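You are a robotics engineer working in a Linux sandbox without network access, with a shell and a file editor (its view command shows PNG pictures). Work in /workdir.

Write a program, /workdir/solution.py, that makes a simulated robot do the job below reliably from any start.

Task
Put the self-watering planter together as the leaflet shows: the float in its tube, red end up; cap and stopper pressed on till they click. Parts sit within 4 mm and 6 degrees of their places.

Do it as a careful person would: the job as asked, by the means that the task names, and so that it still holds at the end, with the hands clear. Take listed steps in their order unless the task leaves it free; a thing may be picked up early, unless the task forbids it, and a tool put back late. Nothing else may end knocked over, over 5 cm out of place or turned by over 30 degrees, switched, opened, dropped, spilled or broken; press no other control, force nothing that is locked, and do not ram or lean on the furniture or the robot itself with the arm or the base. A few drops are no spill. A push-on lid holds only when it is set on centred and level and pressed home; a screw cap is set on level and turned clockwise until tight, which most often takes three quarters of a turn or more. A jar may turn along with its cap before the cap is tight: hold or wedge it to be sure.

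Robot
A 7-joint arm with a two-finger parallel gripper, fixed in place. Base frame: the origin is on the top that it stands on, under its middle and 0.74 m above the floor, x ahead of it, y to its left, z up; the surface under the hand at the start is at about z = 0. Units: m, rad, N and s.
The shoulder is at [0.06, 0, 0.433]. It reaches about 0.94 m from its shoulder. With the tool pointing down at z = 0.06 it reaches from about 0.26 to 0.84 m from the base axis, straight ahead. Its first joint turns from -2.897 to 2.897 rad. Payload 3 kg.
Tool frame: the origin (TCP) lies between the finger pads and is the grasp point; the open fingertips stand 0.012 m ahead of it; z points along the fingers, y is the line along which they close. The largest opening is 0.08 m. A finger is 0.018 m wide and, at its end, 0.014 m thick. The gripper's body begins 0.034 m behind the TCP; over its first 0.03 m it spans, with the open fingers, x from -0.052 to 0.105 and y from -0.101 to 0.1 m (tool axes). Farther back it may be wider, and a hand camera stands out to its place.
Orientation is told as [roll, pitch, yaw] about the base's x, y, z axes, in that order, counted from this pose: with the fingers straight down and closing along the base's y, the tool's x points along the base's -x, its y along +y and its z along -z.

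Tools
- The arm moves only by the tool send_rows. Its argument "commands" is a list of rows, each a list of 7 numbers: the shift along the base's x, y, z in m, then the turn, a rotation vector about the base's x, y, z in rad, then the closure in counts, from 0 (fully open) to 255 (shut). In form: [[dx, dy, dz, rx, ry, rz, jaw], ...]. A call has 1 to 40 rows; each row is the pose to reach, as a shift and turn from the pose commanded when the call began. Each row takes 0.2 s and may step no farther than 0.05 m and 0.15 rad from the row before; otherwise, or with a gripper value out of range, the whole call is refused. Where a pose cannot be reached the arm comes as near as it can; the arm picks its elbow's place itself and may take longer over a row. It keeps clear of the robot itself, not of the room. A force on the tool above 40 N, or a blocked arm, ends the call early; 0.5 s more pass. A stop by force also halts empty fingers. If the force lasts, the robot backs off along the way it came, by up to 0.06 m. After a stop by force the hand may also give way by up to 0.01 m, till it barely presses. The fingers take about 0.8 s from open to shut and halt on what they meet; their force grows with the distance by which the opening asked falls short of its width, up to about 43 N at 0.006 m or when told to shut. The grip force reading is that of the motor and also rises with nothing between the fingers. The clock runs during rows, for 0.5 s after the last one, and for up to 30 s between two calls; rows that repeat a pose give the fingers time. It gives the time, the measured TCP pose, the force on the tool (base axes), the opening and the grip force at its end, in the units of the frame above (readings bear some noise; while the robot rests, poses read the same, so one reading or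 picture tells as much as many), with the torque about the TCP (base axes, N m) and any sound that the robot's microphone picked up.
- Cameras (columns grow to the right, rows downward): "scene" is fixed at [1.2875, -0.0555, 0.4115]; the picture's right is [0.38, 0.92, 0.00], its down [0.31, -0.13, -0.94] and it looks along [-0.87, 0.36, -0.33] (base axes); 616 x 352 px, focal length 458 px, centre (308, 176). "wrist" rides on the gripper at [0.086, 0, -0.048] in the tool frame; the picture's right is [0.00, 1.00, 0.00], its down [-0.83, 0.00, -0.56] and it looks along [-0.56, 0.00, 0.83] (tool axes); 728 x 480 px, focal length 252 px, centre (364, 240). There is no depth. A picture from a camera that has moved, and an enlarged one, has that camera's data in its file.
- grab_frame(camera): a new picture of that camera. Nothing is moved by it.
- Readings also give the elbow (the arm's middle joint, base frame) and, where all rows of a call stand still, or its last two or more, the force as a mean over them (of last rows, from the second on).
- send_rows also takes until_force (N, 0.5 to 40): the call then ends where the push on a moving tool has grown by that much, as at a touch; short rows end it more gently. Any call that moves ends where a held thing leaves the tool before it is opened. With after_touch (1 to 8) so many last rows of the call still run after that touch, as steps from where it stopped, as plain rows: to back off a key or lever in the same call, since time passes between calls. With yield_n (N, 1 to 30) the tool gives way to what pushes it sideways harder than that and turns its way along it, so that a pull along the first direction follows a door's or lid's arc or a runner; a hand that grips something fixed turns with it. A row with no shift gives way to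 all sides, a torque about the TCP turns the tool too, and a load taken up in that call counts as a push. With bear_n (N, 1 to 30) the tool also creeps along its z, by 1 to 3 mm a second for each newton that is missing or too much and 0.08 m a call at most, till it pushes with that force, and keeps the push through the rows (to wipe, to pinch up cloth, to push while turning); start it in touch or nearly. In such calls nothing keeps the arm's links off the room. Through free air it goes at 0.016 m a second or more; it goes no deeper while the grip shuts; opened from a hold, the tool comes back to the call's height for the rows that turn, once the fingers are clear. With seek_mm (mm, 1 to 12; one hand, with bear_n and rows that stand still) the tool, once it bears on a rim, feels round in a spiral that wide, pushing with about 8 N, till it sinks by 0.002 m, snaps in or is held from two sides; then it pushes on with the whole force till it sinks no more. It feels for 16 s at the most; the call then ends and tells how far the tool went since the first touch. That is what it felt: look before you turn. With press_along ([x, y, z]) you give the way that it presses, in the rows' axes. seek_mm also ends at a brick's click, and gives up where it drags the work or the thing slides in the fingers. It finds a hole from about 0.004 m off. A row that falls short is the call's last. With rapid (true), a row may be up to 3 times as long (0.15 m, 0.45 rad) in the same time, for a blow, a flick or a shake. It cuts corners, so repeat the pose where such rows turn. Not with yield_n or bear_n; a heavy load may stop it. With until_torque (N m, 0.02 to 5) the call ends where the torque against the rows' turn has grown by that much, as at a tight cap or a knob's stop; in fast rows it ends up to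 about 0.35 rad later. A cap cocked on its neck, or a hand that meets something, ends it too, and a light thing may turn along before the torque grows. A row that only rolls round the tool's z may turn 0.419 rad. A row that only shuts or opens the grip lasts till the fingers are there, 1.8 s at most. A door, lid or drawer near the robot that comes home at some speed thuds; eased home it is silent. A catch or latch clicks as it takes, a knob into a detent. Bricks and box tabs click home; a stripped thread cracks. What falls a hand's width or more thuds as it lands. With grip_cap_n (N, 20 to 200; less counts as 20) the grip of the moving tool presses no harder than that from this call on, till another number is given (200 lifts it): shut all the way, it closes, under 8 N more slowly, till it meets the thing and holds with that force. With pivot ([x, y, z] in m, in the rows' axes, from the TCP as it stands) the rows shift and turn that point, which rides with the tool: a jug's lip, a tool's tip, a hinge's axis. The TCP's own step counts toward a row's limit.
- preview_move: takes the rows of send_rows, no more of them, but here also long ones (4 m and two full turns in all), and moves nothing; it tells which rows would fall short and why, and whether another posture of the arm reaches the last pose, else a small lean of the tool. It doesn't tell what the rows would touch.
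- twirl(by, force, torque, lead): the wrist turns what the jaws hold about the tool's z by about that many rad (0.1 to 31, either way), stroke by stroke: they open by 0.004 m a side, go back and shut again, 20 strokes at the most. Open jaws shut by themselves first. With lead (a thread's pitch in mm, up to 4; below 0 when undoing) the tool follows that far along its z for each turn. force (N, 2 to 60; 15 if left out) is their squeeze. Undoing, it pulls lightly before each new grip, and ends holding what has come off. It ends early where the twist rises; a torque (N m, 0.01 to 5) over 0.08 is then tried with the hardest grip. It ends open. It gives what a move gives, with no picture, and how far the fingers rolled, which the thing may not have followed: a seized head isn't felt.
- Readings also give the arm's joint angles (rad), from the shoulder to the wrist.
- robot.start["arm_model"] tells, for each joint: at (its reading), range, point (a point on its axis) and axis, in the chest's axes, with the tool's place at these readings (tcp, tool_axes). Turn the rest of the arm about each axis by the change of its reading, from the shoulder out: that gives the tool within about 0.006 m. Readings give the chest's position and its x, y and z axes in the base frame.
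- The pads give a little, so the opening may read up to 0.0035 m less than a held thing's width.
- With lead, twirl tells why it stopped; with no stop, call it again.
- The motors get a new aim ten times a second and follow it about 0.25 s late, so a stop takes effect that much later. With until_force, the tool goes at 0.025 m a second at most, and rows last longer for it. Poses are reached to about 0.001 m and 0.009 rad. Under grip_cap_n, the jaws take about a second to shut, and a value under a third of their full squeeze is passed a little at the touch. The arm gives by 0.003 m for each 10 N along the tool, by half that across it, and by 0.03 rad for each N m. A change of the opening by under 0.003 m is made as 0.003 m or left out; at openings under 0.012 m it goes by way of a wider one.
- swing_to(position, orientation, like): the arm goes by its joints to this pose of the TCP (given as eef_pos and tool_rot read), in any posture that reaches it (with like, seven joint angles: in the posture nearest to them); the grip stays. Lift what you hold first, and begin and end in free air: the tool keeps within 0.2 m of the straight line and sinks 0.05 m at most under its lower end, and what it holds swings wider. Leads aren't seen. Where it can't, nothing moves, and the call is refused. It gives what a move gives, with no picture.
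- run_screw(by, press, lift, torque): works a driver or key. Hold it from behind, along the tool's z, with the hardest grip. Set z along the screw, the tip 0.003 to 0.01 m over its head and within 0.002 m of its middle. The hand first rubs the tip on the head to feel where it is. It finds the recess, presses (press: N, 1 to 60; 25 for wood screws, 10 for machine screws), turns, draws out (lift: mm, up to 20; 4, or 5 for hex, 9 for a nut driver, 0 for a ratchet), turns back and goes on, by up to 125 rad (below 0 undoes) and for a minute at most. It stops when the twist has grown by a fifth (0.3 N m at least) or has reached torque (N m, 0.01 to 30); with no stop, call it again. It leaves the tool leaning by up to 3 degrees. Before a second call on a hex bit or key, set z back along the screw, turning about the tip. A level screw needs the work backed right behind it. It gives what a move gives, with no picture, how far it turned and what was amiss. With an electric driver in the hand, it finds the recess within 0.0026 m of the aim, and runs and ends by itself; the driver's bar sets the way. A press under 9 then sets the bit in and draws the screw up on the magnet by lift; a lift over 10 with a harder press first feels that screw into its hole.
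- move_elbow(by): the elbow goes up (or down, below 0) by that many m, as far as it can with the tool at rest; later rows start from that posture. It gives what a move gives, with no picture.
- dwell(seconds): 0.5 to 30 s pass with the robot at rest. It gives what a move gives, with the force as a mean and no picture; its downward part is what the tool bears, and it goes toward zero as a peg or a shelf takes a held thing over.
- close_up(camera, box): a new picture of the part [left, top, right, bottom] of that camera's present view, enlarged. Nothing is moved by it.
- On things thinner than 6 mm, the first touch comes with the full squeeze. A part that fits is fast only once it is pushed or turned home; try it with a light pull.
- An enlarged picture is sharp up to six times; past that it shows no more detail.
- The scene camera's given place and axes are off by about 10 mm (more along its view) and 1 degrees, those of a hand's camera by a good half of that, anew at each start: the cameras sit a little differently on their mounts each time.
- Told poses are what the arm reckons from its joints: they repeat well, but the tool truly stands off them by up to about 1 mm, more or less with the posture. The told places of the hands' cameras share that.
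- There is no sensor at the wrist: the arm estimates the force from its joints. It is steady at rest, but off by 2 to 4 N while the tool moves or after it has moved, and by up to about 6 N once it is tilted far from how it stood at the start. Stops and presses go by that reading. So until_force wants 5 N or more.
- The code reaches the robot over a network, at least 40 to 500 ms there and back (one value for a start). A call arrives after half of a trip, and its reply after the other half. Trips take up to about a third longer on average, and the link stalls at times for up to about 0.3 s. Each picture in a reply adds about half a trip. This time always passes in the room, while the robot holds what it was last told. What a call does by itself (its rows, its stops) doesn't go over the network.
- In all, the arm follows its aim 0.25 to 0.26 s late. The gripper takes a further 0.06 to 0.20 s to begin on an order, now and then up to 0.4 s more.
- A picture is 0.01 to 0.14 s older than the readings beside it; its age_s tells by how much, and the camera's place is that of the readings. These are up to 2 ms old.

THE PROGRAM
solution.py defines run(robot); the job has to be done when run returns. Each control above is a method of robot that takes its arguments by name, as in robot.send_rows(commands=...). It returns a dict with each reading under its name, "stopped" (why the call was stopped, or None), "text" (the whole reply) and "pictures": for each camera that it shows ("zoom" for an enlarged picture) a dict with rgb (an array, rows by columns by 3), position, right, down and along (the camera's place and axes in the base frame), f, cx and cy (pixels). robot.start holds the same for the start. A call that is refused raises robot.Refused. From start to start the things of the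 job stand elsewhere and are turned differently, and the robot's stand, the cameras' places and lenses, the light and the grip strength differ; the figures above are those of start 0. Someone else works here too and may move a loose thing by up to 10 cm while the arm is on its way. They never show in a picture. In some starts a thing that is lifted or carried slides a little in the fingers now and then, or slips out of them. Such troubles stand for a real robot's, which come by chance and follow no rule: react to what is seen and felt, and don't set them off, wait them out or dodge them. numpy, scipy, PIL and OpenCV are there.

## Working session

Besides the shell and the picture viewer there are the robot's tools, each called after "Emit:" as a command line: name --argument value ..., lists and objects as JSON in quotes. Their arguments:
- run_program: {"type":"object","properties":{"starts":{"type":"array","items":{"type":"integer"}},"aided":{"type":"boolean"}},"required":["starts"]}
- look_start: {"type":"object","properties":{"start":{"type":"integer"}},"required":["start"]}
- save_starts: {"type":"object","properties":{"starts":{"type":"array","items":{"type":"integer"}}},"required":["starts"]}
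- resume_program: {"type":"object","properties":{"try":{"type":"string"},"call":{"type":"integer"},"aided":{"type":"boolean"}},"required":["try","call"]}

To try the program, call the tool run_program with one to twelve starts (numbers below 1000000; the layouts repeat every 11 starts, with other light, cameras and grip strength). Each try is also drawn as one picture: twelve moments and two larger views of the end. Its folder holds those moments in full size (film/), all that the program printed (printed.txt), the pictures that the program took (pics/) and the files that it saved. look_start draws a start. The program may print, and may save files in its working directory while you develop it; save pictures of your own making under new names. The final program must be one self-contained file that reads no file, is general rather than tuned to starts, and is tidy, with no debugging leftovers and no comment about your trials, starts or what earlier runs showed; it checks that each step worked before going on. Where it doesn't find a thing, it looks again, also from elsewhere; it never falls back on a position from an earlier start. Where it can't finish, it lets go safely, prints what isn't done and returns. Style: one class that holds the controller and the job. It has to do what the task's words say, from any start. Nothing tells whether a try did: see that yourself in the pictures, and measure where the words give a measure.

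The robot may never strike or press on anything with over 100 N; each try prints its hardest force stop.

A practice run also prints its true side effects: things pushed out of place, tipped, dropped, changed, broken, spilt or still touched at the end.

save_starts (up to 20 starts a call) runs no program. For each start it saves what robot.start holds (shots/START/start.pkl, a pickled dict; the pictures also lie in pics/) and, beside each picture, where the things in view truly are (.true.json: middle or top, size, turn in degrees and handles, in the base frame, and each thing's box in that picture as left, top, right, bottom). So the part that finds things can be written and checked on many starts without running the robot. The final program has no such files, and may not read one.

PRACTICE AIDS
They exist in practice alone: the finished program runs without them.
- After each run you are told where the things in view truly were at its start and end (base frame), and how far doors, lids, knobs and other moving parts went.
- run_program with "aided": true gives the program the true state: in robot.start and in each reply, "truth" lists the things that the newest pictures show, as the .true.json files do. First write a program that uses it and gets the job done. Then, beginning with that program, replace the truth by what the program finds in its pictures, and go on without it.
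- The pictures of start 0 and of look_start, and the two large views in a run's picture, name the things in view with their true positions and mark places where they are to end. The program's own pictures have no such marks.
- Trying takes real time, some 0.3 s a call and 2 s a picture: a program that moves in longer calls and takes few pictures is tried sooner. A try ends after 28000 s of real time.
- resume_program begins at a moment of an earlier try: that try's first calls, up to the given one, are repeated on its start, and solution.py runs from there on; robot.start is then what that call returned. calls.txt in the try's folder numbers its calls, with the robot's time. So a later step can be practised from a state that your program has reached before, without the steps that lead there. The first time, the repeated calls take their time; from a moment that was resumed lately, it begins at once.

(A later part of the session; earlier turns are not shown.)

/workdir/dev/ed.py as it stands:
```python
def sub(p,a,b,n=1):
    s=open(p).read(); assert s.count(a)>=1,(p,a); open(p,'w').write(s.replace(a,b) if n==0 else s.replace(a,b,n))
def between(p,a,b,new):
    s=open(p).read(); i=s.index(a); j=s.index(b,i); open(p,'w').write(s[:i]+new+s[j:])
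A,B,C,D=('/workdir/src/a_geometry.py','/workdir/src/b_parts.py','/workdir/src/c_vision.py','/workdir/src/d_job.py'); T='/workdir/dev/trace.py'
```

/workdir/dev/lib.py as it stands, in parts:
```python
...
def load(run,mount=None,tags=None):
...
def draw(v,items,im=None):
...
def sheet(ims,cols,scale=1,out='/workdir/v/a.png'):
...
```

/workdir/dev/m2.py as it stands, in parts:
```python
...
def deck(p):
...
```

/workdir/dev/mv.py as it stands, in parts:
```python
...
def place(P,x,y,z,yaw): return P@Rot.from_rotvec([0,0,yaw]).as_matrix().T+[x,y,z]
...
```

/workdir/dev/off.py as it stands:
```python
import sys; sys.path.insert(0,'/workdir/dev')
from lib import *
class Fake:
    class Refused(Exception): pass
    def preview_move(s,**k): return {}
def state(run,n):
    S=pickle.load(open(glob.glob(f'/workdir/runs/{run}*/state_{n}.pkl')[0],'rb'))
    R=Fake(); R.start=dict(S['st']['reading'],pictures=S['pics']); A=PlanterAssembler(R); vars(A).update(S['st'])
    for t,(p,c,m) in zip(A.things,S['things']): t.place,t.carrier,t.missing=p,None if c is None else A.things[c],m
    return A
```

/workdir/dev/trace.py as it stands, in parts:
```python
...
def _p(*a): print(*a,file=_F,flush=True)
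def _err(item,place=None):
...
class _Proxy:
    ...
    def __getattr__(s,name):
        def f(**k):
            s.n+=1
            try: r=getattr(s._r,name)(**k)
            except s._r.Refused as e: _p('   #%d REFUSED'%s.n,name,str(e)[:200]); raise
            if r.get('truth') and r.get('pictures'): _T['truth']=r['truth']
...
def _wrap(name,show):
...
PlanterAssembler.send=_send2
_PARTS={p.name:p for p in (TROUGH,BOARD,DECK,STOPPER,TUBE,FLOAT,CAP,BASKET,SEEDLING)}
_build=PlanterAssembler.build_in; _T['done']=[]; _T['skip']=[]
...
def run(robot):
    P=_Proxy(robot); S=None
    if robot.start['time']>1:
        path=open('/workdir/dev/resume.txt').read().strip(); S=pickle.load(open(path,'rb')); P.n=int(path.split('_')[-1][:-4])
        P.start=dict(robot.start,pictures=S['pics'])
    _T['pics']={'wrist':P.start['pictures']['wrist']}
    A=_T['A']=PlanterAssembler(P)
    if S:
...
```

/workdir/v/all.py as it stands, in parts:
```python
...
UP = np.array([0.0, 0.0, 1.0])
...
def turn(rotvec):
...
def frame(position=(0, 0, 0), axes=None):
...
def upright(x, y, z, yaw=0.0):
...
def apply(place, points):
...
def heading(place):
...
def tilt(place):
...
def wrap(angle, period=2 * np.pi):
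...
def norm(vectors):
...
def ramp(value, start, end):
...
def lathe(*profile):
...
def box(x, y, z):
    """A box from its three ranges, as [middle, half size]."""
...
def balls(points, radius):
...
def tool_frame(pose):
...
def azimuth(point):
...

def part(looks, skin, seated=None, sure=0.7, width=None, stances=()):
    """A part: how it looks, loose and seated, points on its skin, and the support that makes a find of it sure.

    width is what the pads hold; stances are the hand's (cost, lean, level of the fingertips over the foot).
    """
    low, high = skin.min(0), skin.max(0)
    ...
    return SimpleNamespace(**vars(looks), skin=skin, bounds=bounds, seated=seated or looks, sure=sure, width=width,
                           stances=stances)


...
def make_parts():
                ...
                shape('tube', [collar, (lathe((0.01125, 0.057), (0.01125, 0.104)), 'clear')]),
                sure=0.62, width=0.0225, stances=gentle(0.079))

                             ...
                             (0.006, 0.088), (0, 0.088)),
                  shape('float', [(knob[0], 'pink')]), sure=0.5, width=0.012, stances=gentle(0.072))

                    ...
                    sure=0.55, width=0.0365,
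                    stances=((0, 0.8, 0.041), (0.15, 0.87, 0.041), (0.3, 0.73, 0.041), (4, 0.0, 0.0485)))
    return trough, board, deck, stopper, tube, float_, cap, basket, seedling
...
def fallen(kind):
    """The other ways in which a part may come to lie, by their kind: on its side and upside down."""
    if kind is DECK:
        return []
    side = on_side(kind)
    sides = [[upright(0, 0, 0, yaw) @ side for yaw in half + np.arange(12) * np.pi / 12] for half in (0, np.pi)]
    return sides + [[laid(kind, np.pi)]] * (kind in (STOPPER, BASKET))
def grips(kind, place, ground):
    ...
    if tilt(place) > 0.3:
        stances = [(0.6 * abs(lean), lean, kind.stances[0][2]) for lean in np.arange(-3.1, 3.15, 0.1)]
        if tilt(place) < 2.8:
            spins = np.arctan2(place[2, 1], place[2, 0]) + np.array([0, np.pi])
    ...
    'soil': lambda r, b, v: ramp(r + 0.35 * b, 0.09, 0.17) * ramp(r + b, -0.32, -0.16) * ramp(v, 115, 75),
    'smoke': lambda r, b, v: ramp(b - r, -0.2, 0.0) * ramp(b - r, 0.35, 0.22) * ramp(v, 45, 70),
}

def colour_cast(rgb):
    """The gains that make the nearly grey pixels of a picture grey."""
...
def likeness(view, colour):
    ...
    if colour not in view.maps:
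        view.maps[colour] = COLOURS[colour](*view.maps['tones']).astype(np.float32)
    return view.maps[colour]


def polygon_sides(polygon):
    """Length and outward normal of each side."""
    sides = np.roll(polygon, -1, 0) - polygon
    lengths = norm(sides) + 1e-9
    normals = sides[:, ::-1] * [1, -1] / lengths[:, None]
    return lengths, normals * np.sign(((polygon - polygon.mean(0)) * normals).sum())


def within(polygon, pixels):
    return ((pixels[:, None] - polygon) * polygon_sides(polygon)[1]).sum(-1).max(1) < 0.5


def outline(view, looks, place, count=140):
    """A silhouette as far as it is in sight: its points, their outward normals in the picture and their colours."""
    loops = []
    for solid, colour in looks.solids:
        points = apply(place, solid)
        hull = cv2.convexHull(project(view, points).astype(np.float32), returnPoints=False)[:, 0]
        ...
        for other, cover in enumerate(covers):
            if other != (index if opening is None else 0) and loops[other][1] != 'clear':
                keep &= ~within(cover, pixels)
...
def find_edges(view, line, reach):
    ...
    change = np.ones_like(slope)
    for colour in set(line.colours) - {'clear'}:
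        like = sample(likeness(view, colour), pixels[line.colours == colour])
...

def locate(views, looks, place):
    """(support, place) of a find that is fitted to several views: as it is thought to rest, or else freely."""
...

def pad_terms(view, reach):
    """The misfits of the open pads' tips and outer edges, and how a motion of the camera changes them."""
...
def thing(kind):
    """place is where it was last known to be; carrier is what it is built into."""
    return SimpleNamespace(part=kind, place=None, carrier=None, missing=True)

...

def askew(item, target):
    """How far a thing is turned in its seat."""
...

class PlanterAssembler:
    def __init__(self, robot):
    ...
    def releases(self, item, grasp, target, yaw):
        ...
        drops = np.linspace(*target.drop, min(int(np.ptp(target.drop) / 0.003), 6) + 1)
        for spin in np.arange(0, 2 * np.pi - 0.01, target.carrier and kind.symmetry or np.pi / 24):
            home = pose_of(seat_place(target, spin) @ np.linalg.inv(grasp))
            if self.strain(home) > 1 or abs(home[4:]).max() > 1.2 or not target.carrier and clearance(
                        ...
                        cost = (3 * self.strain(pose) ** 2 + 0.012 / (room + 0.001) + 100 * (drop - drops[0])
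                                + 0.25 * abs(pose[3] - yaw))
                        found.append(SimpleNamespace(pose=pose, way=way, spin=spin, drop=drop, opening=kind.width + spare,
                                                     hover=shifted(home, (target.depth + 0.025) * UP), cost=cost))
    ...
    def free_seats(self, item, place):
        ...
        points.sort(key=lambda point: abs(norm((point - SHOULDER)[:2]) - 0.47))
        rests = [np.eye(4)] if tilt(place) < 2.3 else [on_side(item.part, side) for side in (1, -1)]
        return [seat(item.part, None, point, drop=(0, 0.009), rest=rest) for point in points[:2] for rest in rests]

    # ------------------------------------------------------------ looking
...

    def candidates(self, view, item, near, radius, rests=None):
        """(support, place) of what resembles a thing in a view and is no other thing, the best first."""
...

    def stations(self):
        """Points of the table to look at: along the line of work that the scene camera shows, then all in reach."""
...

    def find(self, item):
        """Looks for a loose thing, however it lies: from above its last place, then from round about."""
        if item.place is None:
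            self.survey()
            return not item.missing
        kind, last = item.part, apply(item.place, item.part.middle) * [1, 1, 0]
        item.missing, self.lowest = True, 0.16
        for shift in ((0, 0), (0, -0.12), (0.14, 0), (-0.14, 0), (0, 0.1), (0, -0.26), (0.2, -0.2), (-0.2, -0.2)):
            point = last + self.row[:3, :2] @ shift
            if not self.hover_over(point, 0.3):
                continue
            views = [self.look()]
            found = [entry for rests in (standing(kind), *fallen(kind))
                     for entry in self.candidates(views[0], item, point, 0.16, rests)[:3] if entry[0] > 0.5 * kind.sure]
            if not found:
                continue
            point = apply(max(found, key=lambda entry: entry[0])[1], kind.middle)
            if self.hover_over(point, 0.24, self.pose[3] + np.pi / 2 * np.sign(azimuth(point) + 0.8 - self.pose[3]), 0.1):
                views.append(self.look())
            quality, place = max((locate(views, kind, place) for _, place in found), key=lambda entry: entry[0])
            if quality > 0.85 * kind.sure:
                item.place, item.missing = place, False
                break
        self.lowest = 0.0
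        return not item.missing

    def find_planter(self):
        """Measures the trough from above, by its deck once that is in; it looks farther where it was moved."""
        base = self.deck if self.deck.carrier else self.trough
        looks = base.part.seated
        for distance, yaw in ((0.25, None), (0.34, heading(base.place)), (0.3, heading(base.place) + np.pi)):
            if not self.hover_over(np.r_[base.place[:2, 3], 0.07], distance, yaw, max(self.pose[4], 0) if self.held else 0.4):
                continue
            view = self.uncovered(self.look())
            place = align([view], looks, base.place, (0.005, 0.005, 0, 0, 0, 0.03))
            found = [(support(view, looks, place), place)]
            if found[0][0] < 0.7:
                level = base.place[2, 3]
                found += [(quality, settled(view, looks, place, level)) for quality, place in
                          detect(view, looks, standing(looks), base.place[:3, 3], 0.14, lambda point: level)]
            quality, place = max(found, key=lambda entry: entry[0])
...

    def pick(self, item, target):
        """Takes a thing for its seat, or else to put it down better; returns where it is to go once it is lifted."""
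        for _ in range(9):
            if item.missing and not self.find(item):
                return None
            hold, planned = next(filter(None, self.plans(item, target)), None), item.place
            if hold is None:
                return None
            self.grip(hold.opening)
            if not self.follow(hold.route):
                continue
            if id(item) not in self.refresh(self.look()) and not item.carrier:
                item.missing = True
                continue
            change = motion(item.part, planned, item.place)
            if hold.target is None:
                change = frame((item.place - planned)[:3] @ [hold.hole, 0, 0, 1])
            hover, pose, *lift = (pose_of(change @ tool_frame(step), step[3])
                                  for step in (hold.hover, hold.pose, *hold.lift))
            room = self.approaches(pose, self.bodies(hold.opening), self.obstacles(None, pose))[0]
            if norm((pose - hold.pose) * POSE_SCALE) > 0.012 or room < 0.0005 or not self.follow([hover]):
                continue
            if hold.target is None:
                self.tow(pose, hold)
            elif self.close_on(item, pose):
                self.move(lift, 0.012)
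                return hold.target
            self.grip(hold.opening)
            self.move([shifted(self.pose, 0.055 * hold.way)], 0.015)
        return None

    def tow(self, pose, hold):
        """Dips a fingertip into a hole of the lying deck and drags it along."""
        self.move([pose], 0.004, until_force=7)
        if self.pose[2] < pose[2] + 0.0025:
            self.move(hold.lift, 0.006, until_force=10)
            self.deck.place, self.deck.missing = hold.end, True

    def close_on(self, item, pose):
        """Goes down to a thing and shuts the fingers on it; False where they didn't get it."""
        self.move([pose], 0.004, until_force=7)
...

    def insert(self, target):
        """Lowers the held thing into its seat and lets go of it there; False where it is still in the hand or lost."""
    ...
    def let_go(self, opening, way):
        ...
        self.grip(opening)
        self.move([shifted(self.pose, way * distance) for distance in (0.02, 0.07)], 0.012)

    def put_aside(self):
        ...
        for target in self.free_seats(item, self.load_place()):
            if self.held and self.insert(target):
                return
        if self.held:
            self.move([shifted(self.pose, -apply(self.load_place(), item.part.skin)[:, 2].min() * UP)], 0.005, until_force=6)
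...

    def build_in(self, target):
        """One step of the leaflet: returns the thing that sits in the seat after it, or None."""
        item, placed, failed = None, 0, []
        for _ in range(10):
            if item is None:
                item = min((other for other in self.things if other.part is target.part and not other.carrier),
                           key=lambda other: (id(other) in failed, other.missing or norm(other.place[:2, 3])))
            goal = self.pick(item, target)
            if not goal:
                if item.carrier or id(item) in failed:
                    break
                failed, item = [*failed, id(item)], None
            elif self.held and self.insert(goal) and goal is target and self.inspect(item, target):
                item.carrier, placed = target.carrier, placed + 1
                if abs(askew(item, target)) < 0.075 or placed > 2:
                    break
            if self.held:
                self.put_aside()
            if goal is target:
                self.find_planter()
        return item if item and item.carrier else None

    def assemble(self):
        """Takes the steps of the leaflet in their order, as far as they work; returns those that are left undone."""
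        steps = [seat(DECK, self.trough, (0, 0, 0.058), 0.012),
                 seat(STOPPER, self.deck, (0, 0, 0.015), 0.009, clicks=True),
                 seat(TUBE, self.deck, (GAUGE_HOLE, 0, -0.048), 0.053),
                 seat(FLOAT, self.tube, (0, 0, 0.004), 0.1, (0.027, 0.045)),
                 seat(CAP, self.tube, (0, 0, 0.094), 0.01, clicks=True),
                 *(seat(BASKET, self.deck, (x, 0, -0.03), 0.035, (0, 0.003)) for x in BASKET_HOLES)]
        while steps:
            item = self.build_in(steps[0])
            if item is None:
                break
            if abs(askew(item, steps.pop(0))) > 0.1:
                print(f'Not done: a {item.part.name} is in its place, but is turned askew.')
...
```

View /workdir/v/a.png

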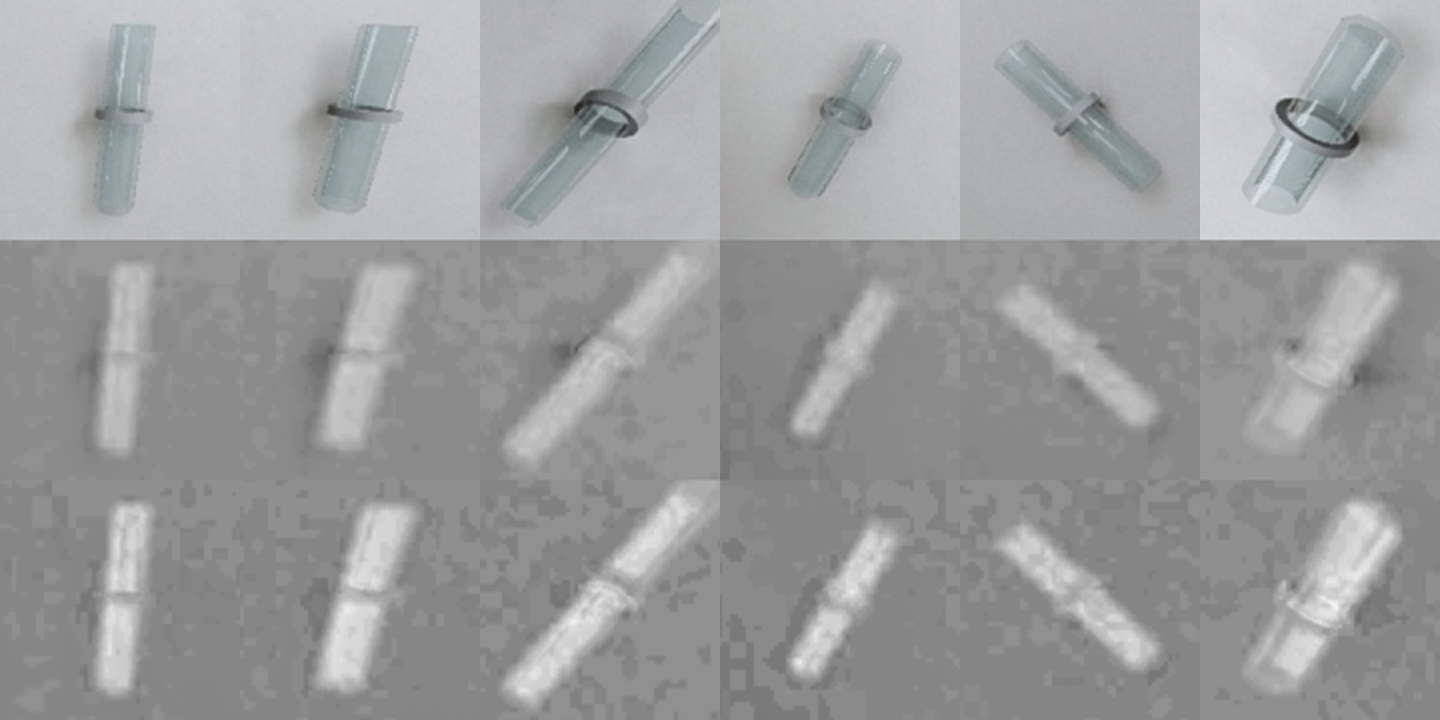

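```bash
cd /workdir; for f in $(grep -l "left the tool" runs/*/trace.txt); do echo "== $f"; grep -v off $f | grep -v preview | grep -B2 "left the tool" | cut -c1-175 | sed 's/q \[[^]]*\]//'; done; cat dev/s.sh; cat mk.sh
```

```text
== runs/014_start0/trace.txt
   #213 t473 send_ [0.709 0.314 0.1  ] [ 0.66 -0.12  0.  ] gap 0.0564 F [-0.3, 0.9, -3.1]     
pick #213 13.3s (True, 'basket')
   #215 t477 send_ [0.689 0.313 0.195] [ 0.66 -0.12  0.  ] gap 0.0 F [0.0, 0.4, -1.6]   thud row 6: the held thing left the tool 
== runs/018_start6/trace.txt
   #123 t290 send_ [0.533 0.308 0.095] [ 0.78  0.12 -0.  ] gap 0.0554 F [-1.0, 1.8, -1.3]     
pick #123 39.6s (True, 'basket', '')
   #125 t292 send_ [0.533 0.309 0.164] [ 0.79  0.12 -0.  ] gap 0.0 F [-0.6, -0.7, 0.5]    row 4: the held thing left the tool 
--
   #197 t448 send_ [0.735 0.31  0.104] [ 2.23  0.   -0.  ] gap 0.0331 F [-1.9, 0.7, -1.9]     
pick #197 1.8s (True, 'seedling', '')
   #199 t450 send_ [0.735 0.31  0.205] [ 2.23  0.   -0.  ] gap 0.0 F [1.1, 0.8, -2.0]    row 7: the held thing left the tool 
--
   #230 t508 send_ [0.53  0.085 0.095] [2.62 0.   0.  ] gap 0.0335 F [0.3, 0.1, -2.3]     
pick #230 2.6s (True, 'seedling', '')
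   #232 t513 send_ [0.343 0.277 0.206] [ 2.29  0.   -0.  ] gap 0.0059 F [1.9, 0.9, -1.1]    row 22: the held thing left the tool 
== runs/018_start9/trace.txt
   #136 t302 send_ [0.636 0.315 0.095] [ 0.65 -0.12  0.  ] gap 0.0566 F [0.4, -1.2, -0.6]     
pick #136 17.8s (True, 'basket', '')
   #138 t305 send_ [0.635 0.314 0.171] [ 0.65 -0.12  0.  ] gap 0.0 F [1.2, -0.6, -0.5]    row 5: the held thing left the tool 
== runs/027_start8/trace.txt
   #154 t289 send_ [0.219 0.551 0.135] [2.09 0.   0.  ] gap 0.0217 F [-0.8, 0.6, 0.3]     
pick #154 6.2s (True, 'tube', '')
   #156 t291 send_ [0.219 0.551 0.18 ] [ 2.1 -0.  -0. ] gap 0.0 F [-1.6, 0.1, -0.5]    row 4: the held thing left the tool 
#!/bin/sh
for r in "$@"; do for d in /workdir/runs/$r*; do n=$(basename $d); echo "== $n"; /workdir/dev/tr.sh $n 0 9999 "^(STEP|lower|find|put|pick.*(aside|False)|between.*False|sight_pl.*False|inspect.*(seedl|False)|plan.*None)|block|limit|left the|REFUS|thud" | sed -E "s/@\[[^]]*\]//; s/tilt0.0\/0//; s/^STEP (#[0-9]+) (.*)/\n\1\2:/; s/^lower #[0-9]+ \((True|False), '[a-z]+', \((\[[^]]*\])\).*/\1\2/; s/^find_planter.*err/planter/" | tr -d "'(),"| cut -c1-140 | tr '\n' ' ' | sed -E 's/ +/ /g; s/True//g'; echo; cat $d/printed.txt; done; done
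#!/bin/sh
cd /workdir
if [ "$1" = final ]; then cat src/*.py > solution.py; else cat src/*.py dev/trace.py > solution.py; fi
python3 -m py_compile solution.py && wc -l solution.py
```

```bash
cd /workdir; cat dev/slides.py; python3 dev/slides.py 017 018 020 2>&1 | cut -c1-200 | tail -30; ls runs/018_start6/*.pkl runs/020_start7/*.pkl runs/020_start2/*.pkl | tr '\n' ' '
```

```text
import sys,pickle,glob,numpy as np
src=''.join(open(f).read() for f in sorted(glob.glob('/workdir/src/[ab]*.py'))); exec(src)
K={k.name:k for k in (DECK,STOPPER,TUBE,FLOAT,CAP,BASKET,SEEDLING)}
N={'planter deck':'deck','filler stopper':'stopper','gauge tube':'tube','gauge float':'float','gauge cap':'cap','net basket':'basket','seedling plug':'seedling'}
np.set_printoptions(precision=1,suppress=True)
for r in sys.argv[1:]:
  for d in sorted(glob.glob(f'/workdir/runs/{r}*/log.pkl')):
    out=[];n=0
    for e in pickle.load(open(d,'rb')):
        if not e.get('held') or not e.get('truth'): continue
        tool=tool_frame(np.r_[e['pos'],e['rot'][::-1]]); pl=tool@e['grasp']; k=K[e['held']]
        c=apply(pl,k.middle); L=[t for t in e['truth'] if N.get(t['name'])==k.name]
        if not L: continue
        t=min(L,key=lambda t:norm(c-t['centre'])); n+=1
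        dlt=(t['centre']-c)*1e3
        if norm(dlt)>2.6 or abs(t['tilt']-np.degrees(tilt(pl)))>2: out.append(f"{e['tag']}:{k.name}{dlt} tilt{t['tilt']}")
    print(d.split('/')[-2],n,' | '.join(out))
017_start1 10 c57:deck[ 2.5 -0.9 -0.7] tilt0
017_start4 10 
018_start10 17 
018_start2 17 
018_start3 9 
018_start5 11 c42:deck[ 3.6  0.  -1.9] tilt45 | c45:deck[ 0.   0.5 -3.1] tilt3
018_start6 11 c160:basket[-0.2 -0.2 -2.8] tilt1
018_start9 13 c45:deck[-1.5  2.6 -0.7] tilt0
020_start2 9 
020_start7 9 
020_start8 0 
runs/018_start6/log.pkl runs/018_start6/state_114.pkl runs/018_start6/state_148.pkl runs/018_start6/state_171.pkl runs/018_start6/state_188.pkl runs/018_start6/state_27.pkl runs/018_start6/state_44.pkl runs/018_start6/state_63.pkl runs/018_start6/state_80.pkl runs/018_start6/state_97.pkl runs/020_start2/log.pkl runs/020_start2/state_120.pkl runs/020_start2/state_137.pkl runs/020_start2/state_154.pkl runs/020_start2/state_171.pkl runs/020_start2/state_27.pkl runs/020_start2/state_44.pkl runs/020_start2/state_64.pkl runs/020_start2/state_81.pkl runs/020_start2/state_98.pkl runs/020_start7/log.pkl runs/020_start7/state_112.pkl runs/020_start7/state_129.pkl runs/020_start7/state_146.pkl runs/020_start7/state_163.pkl runs/020_start7/state_24.pkl runs/020_start7/state_41.pkl runs/020_start7/state_60.pkl runs/020_start7/state_77.pkl runs/020_start7/state_94.pkl 
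```

```bash
cd /workdir; cat > dev/t18.py <<'EOF'
from off import *
for run,n in (('020_start2',154),('020_start7',146),('018_start6',171)):
    A=state(run,n); item=[t for t in A.things if t.part is SEEDLING and not t.carrier][0]
    bk=min((t for t in A.things if t.part is BASKET),key=lambda t:norm(t.place[:3,3]-A.tube.place[:3,3]))
    print(run,[ (t.part.name,bool(t.carrier)) for t in A.things[7:]])
    tg=seat(SEEDLING,bk,(0,0,0.004),0.042,(0,0.0045))
    obstacles=A.obstacles(item,seat_place(tg)[:3,3])
    for lean,level in ((0.6,0.044),(0.66,0.043),(0.73,0.041),(0.8,0.041),(0.87,0.041)):
      SEEDLING.stances=((0,lean,level),)
      res=[]
      for c,tool,pl in grips(SEEDLING,np.eye(4),-1):
        gp=pose_of(tool,0)
        if abs(gp[3])>1.6: continue
        own=clearance(gp,A.bodies(SEEDLING.width+0.009),balls(SEEDLING.skin,0),floor=False)
        if own<0.001: continue
        grasp=np.linalg.inv(tool)@pl; ok=[]
        for spin in np.arange(48)*np.pi/24:
            home=pose_of(seat_place(tg,spin)@np.linalg.inv(grasp))
            r=clearance(shifted(home,0.0045*UP),A.bodies(SEEDLING.width+0.007),obstacles,0.012)
            r2=clearance(home,[(grasp,np.array([box((-.012,.012),(-.034,.034),(.079,.094))]))],obstacles,0.012)
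            if r>0.0015 and A.strain(home)<1: ok.append('%d:%d/%d'%(np.degrees(wrap(spin)),r*1e3,r2*1e3))
        print('  ',lean,round(np.degrees(gp[3])),'own',round(own*1e3,1),' '.join(ok))
    break
EOF
cd dev; python3 t18.py
```

```text
020_start2 [('basket', True), ('basket', True), ('seedling', False), ('seedling', False)]
   0.66 0 own 1.2 127:1/6 135:5/10 142:5/12 150:5/12 157:2/12 -150:5/12 -142:5/12 -135:5/12 -127:1/9
   0.8 0 own 1.9 142:3/12 -142:3/12 -135:1/12
   0.87 0 own 3.2 
```

```bash
cd /workdir; cp -r src src_025; cat > /tmp/e.py <<'EOF'
exec(open('dev/ed.py').read())
sub(C,'''    'smoke': lambda''','''    'glass': lambda r, b, v: np.minimum(dips(r) / 0.1, 1.3) * ramp(r, -0.22, -0.15) * ramp(v, 45, 70),
    'smoke': lambda''')
sub(C,'''def colour_cast(rgb):''','''def dips(tone):
    """How far a tone lies under that of its surroundings."""
    smooth = cv2.GaussianBlur(tone, (0, 0), 3)
    return np.maximum(cv2.morphologyEx(smooth, cv2.MORPH_CLOSE, np.ones((81, 81))) - tone, 0)


def colour_cast(rgb):''')
sub(C,"loops[other][1] != 'clear':","loops[other][1] not in ('clear', 'glass'):")
sub(C,"for colour in set(line.colours) - {'clear'}:","for colour in set(line.colours) & COLOURS.keys():")
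EOF
python3 /tmp/e.py; cat > dev/t19.py <<'EOF'
from lib import *
NEW=shape('tube',[(lathe((0.01125,0),(0.01125,0.104)),'glass'),(lathe((0.0155,0.053),(0.0155,0.057)),'grey')])
for run in sys.argv[1:]:
  V=load(run); ims=[]
  for t,v in V.items():
    T=[x for x in v.truth if x['name']=='gauge tube']
    if not T or T[0]['tilt']>3: continue
    c=np.array(T[0]['centre']); true=frame(c-0.052*UP)
    if outline(v,TUBE,true).share<0.4 or norm(v.eye[:3,3]-c)>0.45 or (c[2]>0.0615 and v.e['held']!='tube'): continue
    out=[]
    for K in (TUBE,NEW):
        p=align([v],K,frame((0.002,-0.001,0))@true,(0.005,0.005,0,0,0,0)); out+=[((p-true)[:2,3]*1e3).round(1),round(support(v,K,p),2),round(contrast(v,K,p)[0],2)]
    print(t,v.e['held'],round(norm(v.eye[:3,3]-c),2),round(v.f),*out)
    u=project(v,c).astype(int); s=int(0.07*v.f/norm(v.eye[:3,3]-c)); 
    crop=lambda im:cv2.resize(cv2.getRectSubPix(im,(2*s,2*s),tuple(map(float,u))),(200,200))
    ims.append(np.vstack([crop(np.clip(v.rgb,0,255).astype('u1')),crop(np.dstack([likeness(v,'glass')*190]*3).astype('u1'))]))
  ims=ims[::max(1,len(ims)//7)][:7]
  cv2.imwrite('/workdir/v/a.png',np.hstack(ims)[:,:,::-1])
EOF
cd dev; python3 t19.py 020_start7
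```

```text
c5 None 0.43 252 [ 3.2 -3.7] 0.54 0.25 [ 2.8 -1.1] 0.41 0.15
c7 None 0.44 252 [ 1.8 -0.6] 0.26 0.15 [ 1.7 -0.6] 0.42 0.11
c15 None 0.35 252 [-0.7 -2.1] 0.97 0.81 [ 2.7 -1.3] 0.64 0.31
c17 None 0.35 252 [ 0.1 -1.7] 0.97 0.82 [ 0.1 -1.7] 0.91 0.64
c21 None 0.25 252 [-1.1 -0.1] 0.72 0.68 [2.1 0.8] 0.46 0.14
c45 None 0.25 252 [ 4.1 -0.7] 0.11 -0.02 [-3.4  0.8] 0.54 0.15
c64 None 0.15 252 [-1.1 -0. ] 0.42 0.66 [ 1.4 -0.8] 0.46 0.27
c67 None 0.11 252 [-1.7  1.3] 0.39 0.49 [-0.6 -0.8] 0.41 0.12
c72 tube 0.11 313 [-0.9  0.5] 0.21 0.47 [-2.   1.1] 0.55 0.5
```

View /workdir/v/a.png

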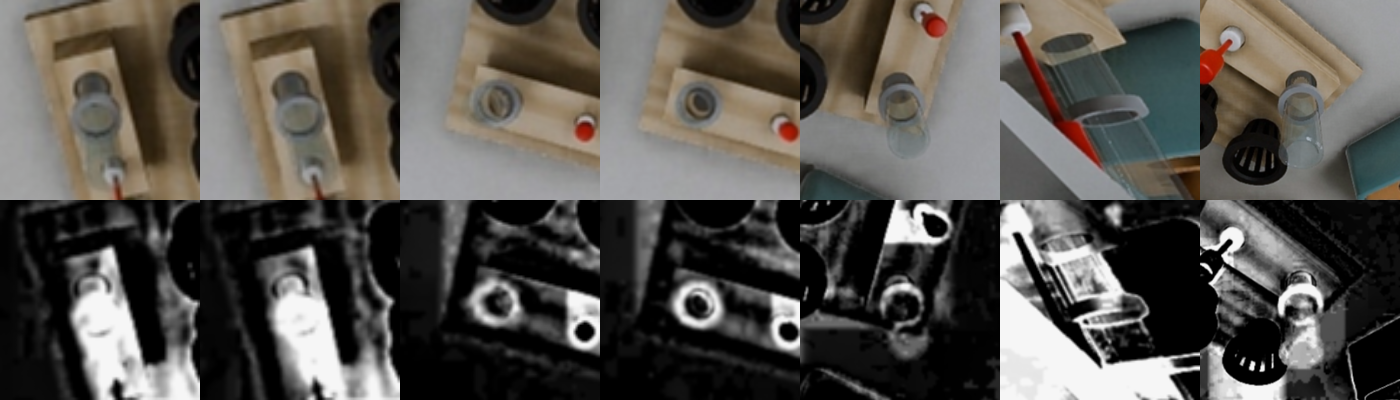

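```bash
cd /workdir; cat > /tmp/e.py <<'EOF'
exec(open('dev/ed.py').read())
# ---- vision
sub(C,'''    'glass': lambda r, b, v: np.minimum(dips(r) / 0.1, 1.3) * ramp(r, -0.22, -0.15) * ramp(v, 45, 70),
''','''    'glass': lambda r, b, v: ramp(r, -0.22, -0.15) * ramp(v, 45, 70),
''')
between(C,'def dips(tone)','def colour_cast','')
sub(C,'''        view.maps[colour] = COLOURS[colour](*view.maps['tones']).astype(np.float32)
    return view.maps[colour]
''','''        view.maps[colour] = COLOURS[colour](*view.maps['tones']).astype(np.float32)
        if colour == 'glass':
            view.maps[colour] *= tint(view.maps['tones'][0], min(0.07 * view.f / view.eye[2, 3], 200))
    return view.maps[colour]


def tint(redness, window):
    """How much less red each pixel is than its surroundings, as behind clear plastic."""
    around = cv2.medianBlur(np.clip(128 + 300 * redness, 0, 255).astype(np.uint8), int(window) | 1)
    return ramp((around - 128.0) / 300 - redness, 0.01, 0.09).astype(np.float32)


def blinded(view, colours, things):
    """The view, blind to these colours where they belong to the things, given as (looks, place)."""
    for looks, place in things:
        for solid, colour in looks.solids:
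            if colour in colours:
                hull = cv2.convexHull(project(view, apply(place, solid)).round().astype(np.int32))
                cv2.polylines(cv2.fillConvexPoly(likeness(view, colour), hull, 0), [hull], True, 0, 3)
    return view
''')
between(C,'def locate(views','def pad_terms','''def fill(views, looks, middles, turns):
    """How well a part fills its colours in the views, for many places of its first solid's middle and many turns."""
    total, core = 0, looks.solids[0][0].mean(0)
    for index, (solid, colour) in enumerate(looks.solids):
        if colour in COLOURS:
            points = np.vstack([solid, (solid + solid[::-1]) / 2])[::len(solid) // 12 | 1]
            points = middles[:, None] + (0.92 * points + 0.08 * solid.mean(0) - core) @ turns.as_matrix().transpose(0, 2, 1)
            for view in views:
                like = np.where(in_sight(view, points), sample(likeness(view, colour), project(view, points)), 0.4)
                total = total + like.mean(1) * (0.4 if index else 1)
    return total


def snug(views, looks, place):
    """The place in which a part best fills its colours, at any level and attitude along the first view's line of sight."""
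    rng, core, count = np.random.default_rng(0), looks.solids[0][0].mean(0), 1500
    middle, eye = apply(place, core), views[0].eye[:3, 3]
    middles = eye + (middle - eye) * (rng.uniform(0.003, 0.12, (count, 1)) - eye[2]) / (middle - eye)[2]
    turns = Rotation.from_matrix([place[:3, :3]] * count)
    for _ in range(14):
        sizes = 10 ** rng.uniform(-1.5, 0, (2, count, 1)) * (np.arange(count) > 50)[:, None]
        middles = middles + sizes[0] * rng.normal(0, 4 * search_step(looks), (count, 3))
        turns = Rotation.from_rotvec(sizes[1] * rng.normal(0, 0.4 if looks.holes else 2, (count, 3))) * turns
        best = np.resize(np.argsort(-fill(views, looks, middles, turns))[:100], count)
        middles, turns = middles[best], turns[best]
    return frame(middles[0], turns[0].as_matrix()) @ frame(-core)


def locate(views, looks, hints):
    """(support, place) of a find that is fitted to several views: resting as a hint has it, or else freely."""
    fits = [(0.0, align(views, looks, place, (0.005, 0.005, 0, 0, 0, 0.1 * (looks.symmetry or tilt(place) > 0.5)), 0.006))
            for place in hints]
    free, core = snug(views, looks, hints[0]), frame(looks.solids[0][0].mean(0))
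    for flip in (np.zeros(3), np.pi * (UP if looks.holes else np.array([0, 1, 0]))):
        start = free @ core @ frame(axes=turn(flip)) @ np.linalg.inv(core)
        fits.append((0.06, align(views, looks, start, (0.004, 0.004, 0.004, 0.1, 0.1, 0.1), 1.5 * search_step(looks))))
    return max(((np.mean([support(view, looks, place) for view in views]) - handicap, place) for handicap, place in fits),
               key=lambda entry: entry[0])


''')
# ---- parts
sub(B,'''def part(looks, skin, seated=None, sure=0.7, width=None, stances=()):
    """A part: how it looks, loose and seated, points on its skin, and the support that makes a find of it sure.

    width is what the pads hold; stances are the hand's (cost, lean, level of the fingertips over the foot).
    """''','''def part(looks, skin, seated=None, sure=0.7, width=None, stances=(), astray=(), low_level=None):
    """A part: how it looks, loose and seated, points on its skin, and the support that makes a find of it sure.

    width is what the pads hold; stances are the hand's (cost, lean, level of the fingertips over the foot).
    astray are other looks that it has away from the board; at low_level it can be taken as well when it lies.
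    """''')
sub(B,'''                           stances=stances)
''','''                           stances=stances, astray=astray, low_level=low_level)
''')
sub(B,'''                sure=0.62, width=0.0225, stances=gentle(0.079))''','''                sure=0.62, width=0.0225, stances=gentle(0.079), low_level=0.012,
                astray=[shape('tube', [(lathe((0.01125, 0), (0.01125, 0.104)), 'glass'), (collar[0], 'grey')])])''')
sub(B,"sure=0.5, width=0.012, stances=gentle(0.072))","sure=0.5, width=0.012, stances=gentle(0.072),\n                  low_level=0.006)")
sub(B,'''stances=((0, 0.8, 0.041), (0.15, 0.87, 0.041), (0.3, 0.73, 0.041), (4, 0.0, 0.0485)))''',
'''stances=((0, 0.8, 0.041), (0.15, 0.87, 0.041), (0.3, 0.73, 0.041), (1, 0.66, 0.043), (9, 0.0, 0.0485)),
                    low_level=0.015)''')
sub(B,'''        stances = [(0.6 * abs(lean), lean, kind.stances[0][2]) for lean in np.arange(-3.1, 3.15, 0.1)]
''','''        levels = enumerate(filter(None, (kind.stances[0][2], kind.low_level)))
        stances = [(0.6 * abs(lean) + rank, lean, level) for rank, level in levels for lean in np.arange(-3.1, 3.15, 0.1)]
''')
sub(B,'''    if kind is DECK:
        return []
    side = on_side(kind)
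''','''    if kind is DECK:
        return []
    side = on_side(kind)
''')
# ---- job
sub(D,'''    return SimpleNamespace(part=kind, place=None, carrier=None, missing=True)''','''    return SimpleNamespace(part=kind, looks=kind, place=None, carrier=None, missing=True)''')
sub(D,'''        for spin in np.arange(0, 2 * np.pi - 0.01, target.carrier and kind.symmetry or np.pi / 24):
''','''        for spin in np.arange(48) * np.pi / 24 if kind is not DECK or not target.carrier else [0]:
''')
sub(D,'''                                + 0.25 * abs(pose[3] - yaw))
''','''                                + 0.25 * abs(pose[3] - yaw) + 2 * (abs(askew(seat_place(target, spin), target)) > 0.1))
''')
between(D,'def askew(item, target)','class PlanterAssembler','''def askew(place, target):
    """How far a part at a place is turned in its seat."""
    symmetry = target.carrier and target.part.symmetry
    return wrap(heading(place) - heading(seat_place(target)), symmetry) if symmetry else 0.0


''')
sub(D,'''        rests = [np.eye(4)] if tilt(place) < 2.3 else [on_side(item.part, side) for side in (1, -1)]
        return [seat(item.part, None, point, drop=(0, 0.009), rest=rest) for point in points[:2] for rest in rests]
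''','''        rests = [np.eye(4)] * int(tilt(place) < 2.3) + [on_side(item.part, side) for side in (1, -1) if tilt(place) > 0.8]
        rests += [laid(item.part, angle) for angle in (1.9, -1.9) if tilt(place) > 2.3]
        return [seat(item.part, None, point, drop=(0, 0.009), rest=rest) for rest in rests for point in points[:2]]
''')
between(D,'    def candidates(self','    def stations(self','''    def candidates(self, view, item, looks, rests, near, radius):
        """(support, place) of what resembles a thing in a view and is no other thing, the best first."""
        others = [other.place[:3, 3] for other in self.things
                  if other is not item and other.part is item.part and not other.missing]
        found = detect(view, looks, rests, near, radius, self.ground if looks.size[0] < 0.1 else lambda point: 0.0)
        return [(quality, place) for quality, place in found if all(norm(other - place[:3, 3]) > 0.025 for other in others)]

    def adopt(self, view, item, near, radius):
        """Searches a view for a standing thing that isn't where it was, or hasn't been seen yet."""
        kind = item.part
        for quality, place in self.candidates(view, item, kind, standing(kind), near, radius)[:1]:
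            if quality > kind.sure:
                item.place = settled(view, kind, place, self.ground(place[:3, 3]) if kind.size[0] < 0.1 else 0.0)
                item.missing = False
                return True
        return False

    def confirm(self, view, item):
        """Refines a loose thing's place; False where the view doesn't show it there."""
        spin = 0.1 if item.part.symmetry or tilt(item.place) > 0.5 else 0
        place = align([view], item.looks, item.place, (0.005, 0.005, 0, 0, 0, spin))
        seen = support(view, item.looks, place) > 0.6 * item.part.sure
        if seen:
            item.place = place
        return seen

    def refresh(self, view):
        """Brings the places of the loose things in a view up to date; returns the ids of those that it shows."""
        shown = []
        for item in self.things:
            if item.place is None or item.carrier or item is self.held or item.part in (TROUGH, BOARD):
                continue
            if norm(item.place[:3, 3] - view.eye[:3, 3]) < 0.45 and outline(view, item.looks, item.place).share > 0.4:
                if not item.missing and self.confirm(view, item):
                    shown.append(id(item))
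                elif item.missing or contrast(view, item.looks, item.place)[0] < 0.1:
                    if item.part is not TUBE and self.adopt(view, item, item.place[:3, 3], 0.13):
                        shown.append(id(item))
        return shown

''')
between(D,'    def find(self, item)','    def find_planter','''    def find(self, item):
        """Looks for a loose thing, however it lies: from above its last place, then from round about."""
        if item.place is None:
            self.survey()
            return not item.missing
        kind, last = item.part, apply(item.place, item.part.middle) * [1, 1, 0]
        item.missing, self.lowest, finds, tried = True, 0.16, [], []
        self.grip(0.08)
        for shift in ((0, 0), (0, -0.16), (0.16, 0), (-0.16, 0), (0, 0.1), (0.24, -0.22), (-0.24, -0.22)):
            point = last + self.row[:3, :2] @ shift
            if not self.hover_over(point, 0.3):
                continue
            view = self.look_for(item)
            hints = [(quality, looks, place, apply(place, kind.middle)) for looks in (kind, *kind.astray)
                     for rests in (standing(kind), *fallen(kind))[:1 if kind.astray and looks is kind else None]
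                     for quality, place in self.candidates(view, item, looks, rests, point, 0.2) if quality > 0.4 * kind.sure]
            hints = sorted((hint for hint in hints if all(norm(hint[3] - spot) > 0.02 for spot in tried)),
                           key=lambda hint: -hint[0])
            if hints:
                _, looks, _, point = hints[0]
                places = [hint[2] for hint in hints if hint[1] is looks and norm(hint[3] - point) < 0.05]
                finds.append((*locate([view, *self.side_views(item, point)], looks, places), looks))
                tried.append(point)
                if finds[-1][0] > 0.85 * kind.sure:
                    break
        quality, place, looks = max(finds, key=lambda find: find[0], default=(0, None, None))
        if quality > 0.6 * kind.sure:
            item.place, item.looks, item.missing = place, looks, False
        self.lowest = 0.0
        return not item.missing

    def look_for(self, item):
        """A picture in which no other thing passes for this one."""
        others = [(other.part.seated if other.carrier else other.looks, other.place) for other in self.things
                  if other is not item and not other.missing]
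        return blinded(self.look(), {colour for _, colour in item.part.solids} & COLOURS.keys(), others)

    def side_views(self, item, point):
        """Two near pictures of a point, from different sides."""
        return [self.look_for(item) for wind in sorted((-0.2, 1.8), key=lambda wind: abs(azimuth(point) + wind - self.pose[3]))
                if self.hover_over(point, 0.22, azimuth(point) + wind, 0.0)]

''')
between(D,'    def pick(self','    def insert(self','''    def pick(self, item, target):
        """Takes a thing for its seat, or else to put it down better; returns where it is to go once it is lifted."""
        doubted = None
        for _ in range(9):
            if item.missing and not self.find(item):
                return None
            hold, planned = next(filter(None, self.plans(item, target)), None), item.place
            if hold is None:
                return None
            self.grip(hold.opening)
            if not self.follow(hold.route):
                continue
            found_twice = doubted is not None and norm(doubted[:3, 3] - planned[:3, 3]) < 0.005
            if id(item) not in self.refresh(self.look()) and not found_twice:
                item.missing, doubted = True, planned
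                continue
            change = motion(item.part, planned, item.place)
            if hold.target is None:
                change = frame((item.place - planned)[:3] @ [hold.hole, 0, 0, 1])
            hover, pose, *lift = (pose_of(change @ tool_frame(step), step[3])
                                  for step in (hold.hover, hold.pose, *hold.lift))
            room = self.approaches(pose, self.bodies(hold.opening), self.obstacles(None, pose))[0]
            if norm((pose - hold.pose) * POSE_SCALE) > 0.012 or room < 0.0005 or not self.follow([hover]):
                continue
            if hold.target is None:
                self.tow(pose, hold)
            elif self.descend(pose) and (found_twice or self.between_fingers(item)) and self.close_on(item):
                self.move(lift, 0.012)
                return hold.target
            item.missing, doubted = True, planned
            self.let_go(hold.opening, hold.way)
        return None

    def tow(self, pose, hold):
        """Dips a fingertip into a hole of the lying deck and drags it along."""
        if self.descend(pose):
            self.move(hold.lift, 0.006, until_force=10)
            self.deck.place = frame((self.pose - hold.lift[-1])[:3] * [1, 1, 0]) @ hold.end

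    def descend(self, pose):
        self.move([pose], 0.004, until_force=7)
        return norm((self.pose - pose) * POSE_SCALE) < 0.004

    def between_fingers(self, item):
        view = self.look()
        place = align([view], item.looks, item.place, (0.002, 0.002, 0, 0, 0, 0.02 * bool(item.part.symmetry)), 0.003)
        return norm(place[:3, 3] - item.place[:3, 3]) < 0.004 and (
            contrast(view, item.looks, place)[0] > 0.08 or support(view, item.looks, place) > 0.3)

    def close_on(self, item):
        """Shuts the fingers on a thing; False where they didn't get it."""
        self.grip(0)
        if abs(self.reading['finger_gap'] + 0.0015 - item.part.width) > 0.005:
            return False
        self.held, self.grasp = item, np.linalg.inv(tool_frame(self.pose)) @ item.place
        self.grasp[1, 3] -= apply(self.grasp, item.part.stances[0][2] * UP)[1]
        return True

    def twist(self, item, target):
        """Turns a seated thing on the spot, from above, till it stands as the leaflet shows; False where it can't."""
        angle, options = -askew(item.place, target), []
        obstacles = self.obstacles(item, item.place[:3, 3])
        for hold in self.holds(item):
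            poses, bodies = spread([hold.pose, hold.pose + [0, 0, 0, angle, 0, 0]], 1, 0.1), self.bodies(item.part.width)
            room = min(clearance(pose, bodies, obstacles, 0.012) for pose in poses)
            if abs(hold.pose[4:]).max() < 0.3 and room > 0.003 and self.strain(poses[-1]) < 1:
                options.append((hold.cost + 0.012 / room, hold, poses[-1]))
        for _, hold, end in sorted(options, key=lambda option: option[0])[:8]:
            route = self.route_to(hold.hover, [hold.pose, end])
            if route:
                self.grip(hold.opening)
                if self.follow(route) and self.descend(hold.pose) and self.close_on(item):
                    self.move([end], until_force=10)
                    item.place = upright(*item.place[:3, 3], heading(item.place) + self.pose[3] - hold.pose[3])
                self.let_go(item.part.width + 0.007, hold.way)
                return True
        return False

''')
between(D,'    def build_in(self','    def assemble','''    def build_in(self, target):
        """One step of the leaflet: returns the thing that sits in the seat after it, or None."""
        item, failed = None, []
        for _ in range(10):
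            if item is None:
                item = min((other for other in self.things if other.part is target.part and not other.carrier),
                           key=lambda other: (id(other) in failed, other.missing or norm(other.place[:2, 3])))
            goal = self.pick(item, target)
            if not goal:
                if id(item) in failed:
                    return None
                failed, item = [*failed, id(item)], None
            elif self.held and self.insert(goal):
                item.missing = goal is not target
                if goal is target and self.inspect(item, target) and self.straighten(item, target):
                    item.carrier = target.carrier
                    return item
            if self.held:
                self.put_aside()
            if goal is target:
                self.find_planter()
        return None

    def straighten(self, item, target):
        """Gives a seated seedling the turn that the leaflet shows; False where it is out of its seat after that."""
        for _ in range(3):
            if item.part is not SEEDLING or abs(askew(item.place, target)) < 0.07 or not self.twist(item, target):
                break
            if not self.inspect(item, target):
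                return False
        return True

''')
sub(D,"abs(askew(item, steps.pop(0)))","abs(askew(item.place, steps.pop(0)))")
sub(D,'''            if self.held and self.insert(target):
                return
''','''            if self.held and self.insert(target):
                item.missing = True
''')
sub(D,'''        self.move([shifted(self.pose, way * distance) for distance in (0.02, 0.07)], 0.012)''','''        self.move([shifted(self.pose, way * distance) for distance in (0.02, 0.065)], 0.012)''')
# ---- dev
sub(T,"            try: r=getattr(s._r,name)(**k)\n",'''            A=_T.get('A'); D=_T.get('drop')
            if name=='send_rows' and D and A.held and _T.get('carry') and A.held.part.name in D and D[A.held.part.name]:
                rows=[list(x) for x in k['commands']]; f=D[A.held.part.name].pop(0)
                if f>=0:
                    i=min(len(rows)-1,int(f if f>=1 else f*len(rows))); j=255*(1-(A.held.part.width+0.012)/0.08)
                    rows=rows[:i+1]+[x[:6]+[j] for x in (rows[i+1:]+[rows[-1]]*5)[:4]]
                    s._r.send_rows(commands=rows[-40:] if len(rows)<=40 else rows[:40]); k=dict(commands=[[0]*6+[255]]); _p('DROP',A.held.part.name,i)
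            try: r=getattr(s._r,name)(**k)
''')
sub(T,"_PARTS={",'''_bring=PlanterAssembler.bring_over
def _bring2(s,t):
    _T['carry']=bool(t.carrier)
    try: return _bring(s,t)
    finally: _T['carry']=False
PlanterAssembler.bring_over=_bring2
_locate=locate
def locate(views,looks,hints):
    r=_locate(views,looks,hints); _p('locate',len(views),len(hints),round(r[0],2),apply(r[1],looks.middle),round(np.degrees(tilt(r[1])))); return r
_wrap('twist',lambda s,r,i,t:(r,_err(i)))
_PARTS={''')
sub(T,"    P=_Proxy(robot); S=None\n",'''    P=_Proxy(robot); S=None
    rng=np.random.default_rng(int(robot.start['pictures']['wrist']['rgb'].sum()) if 'pictures' in robot.start and robot.start['pictures'] else 0)
    R=lambda:float(rng.integers(1,5)) if rng.random()<0.7 else float(rng.uniform(0.2,0.9))
    _T['drop']=eval(open('/workdir/dev/drops.txt').read(),dict(R=R))
''')
EOF
python3 /tmp/e.py; echo "{}" > dev/drops.txt; ./mk.sh; cat > dev/t20.py <<'EOF'
from off import *
V=load('027_start8'); G=TUBE.astray[0]
A=state('027_start8',145)
tags=[t for t in V if int(t[1:])>160]
for t in ('c168','c186','c192','c201'):
    v=V[t]; t0=time.time()
    H=[e for rests in (standing(TUBE),*fallen(TUBE)) for e in A.candidates(v,A.tube,G,rests,np.array([0.25,0.45,0]),0.2)]
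    H.sort(key=lambda e:-e[0]); print(t,[(round(q,2),apply(p,TUBE.middle),p[:3,2].round(2)) for q,p in H[:3]],round(time.time()-t0,1))
    t0=time.time(); q,p=locate([v,V['c231'],V['c198']],G,[h[1] for h in H[:2]]); print('   ',q,apply(p,TUBE.middle),p[:3,2],round(time.time()-t0,1))
    f=snug([v,V['c231'],V['c198']],G,H[0][1]); print('   snug',apply(f,TUBE.middle),f[:3,2])
sheet([draw(V[t],[(G,p)])[max(0,int(u[1])-60):int(u[1])+60,int(u[0])-90:int(u[0])+90] for t in ('c168','c186','c231','c198') for u in [project(V[t],apply(p,TUBE.middle))]],2,0.7)
EOF
cd dev; python3 t20.py
```

```text
1755 solution.py
c168 [(np.float64(0.32), array([0.129, 0.503, 0.015]), array([-0.48,  0.88,  0.07]))] 0.7
    0.22447427786352764 [0.136 0.531 0.046] [ 0.1    0.433 -0.896] 0.3
   snug [0.137 0.531 0.046] [-0.197 -0.427  0.882]
c186 [(np.float64(0.47), array([0.296, 0.384, 0.052]), array([0., 0., 1.]))] 0.6
    0.2185564785845291 [0.297 0.384 0.052] [0. 0. 1.] 0.2
   snug [0.261 0.389 0.003] [-0.912  0.111 -0.395]
c192 [(np.float64(0.46), array([0.101, 0.577, 0.015]), array([ 0.69, -0.72,  0.07])), (np.float64(0.42), array([0.11 , 0.571, 0.015]), array([-0.7 ,  0.71,  0.07])), (np.float64(0.42), array([0.093, 0.586, 0.015]), array([-0.73,  0.68,  0.07]))] 0.7
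    0.33583952734896133 [0.111 0.569 0.015] [-0.715  0.696  0.071] 0.3
   snug [0.132 0.568 0.002] [ 0.26  -0.614  0.746]
c201 [(np.float64(0.33), array([0.116, 0.455, 0.015]), array([-0.85, -0.52,  0.07]))] 0.7
    0.11546409054197217 [0.115 0.454 0.015] [-0.867 -0.493  0.071] 0.3
   snug [0.122 0.441 0.038] [-0.732 -0.599  0.325]
```

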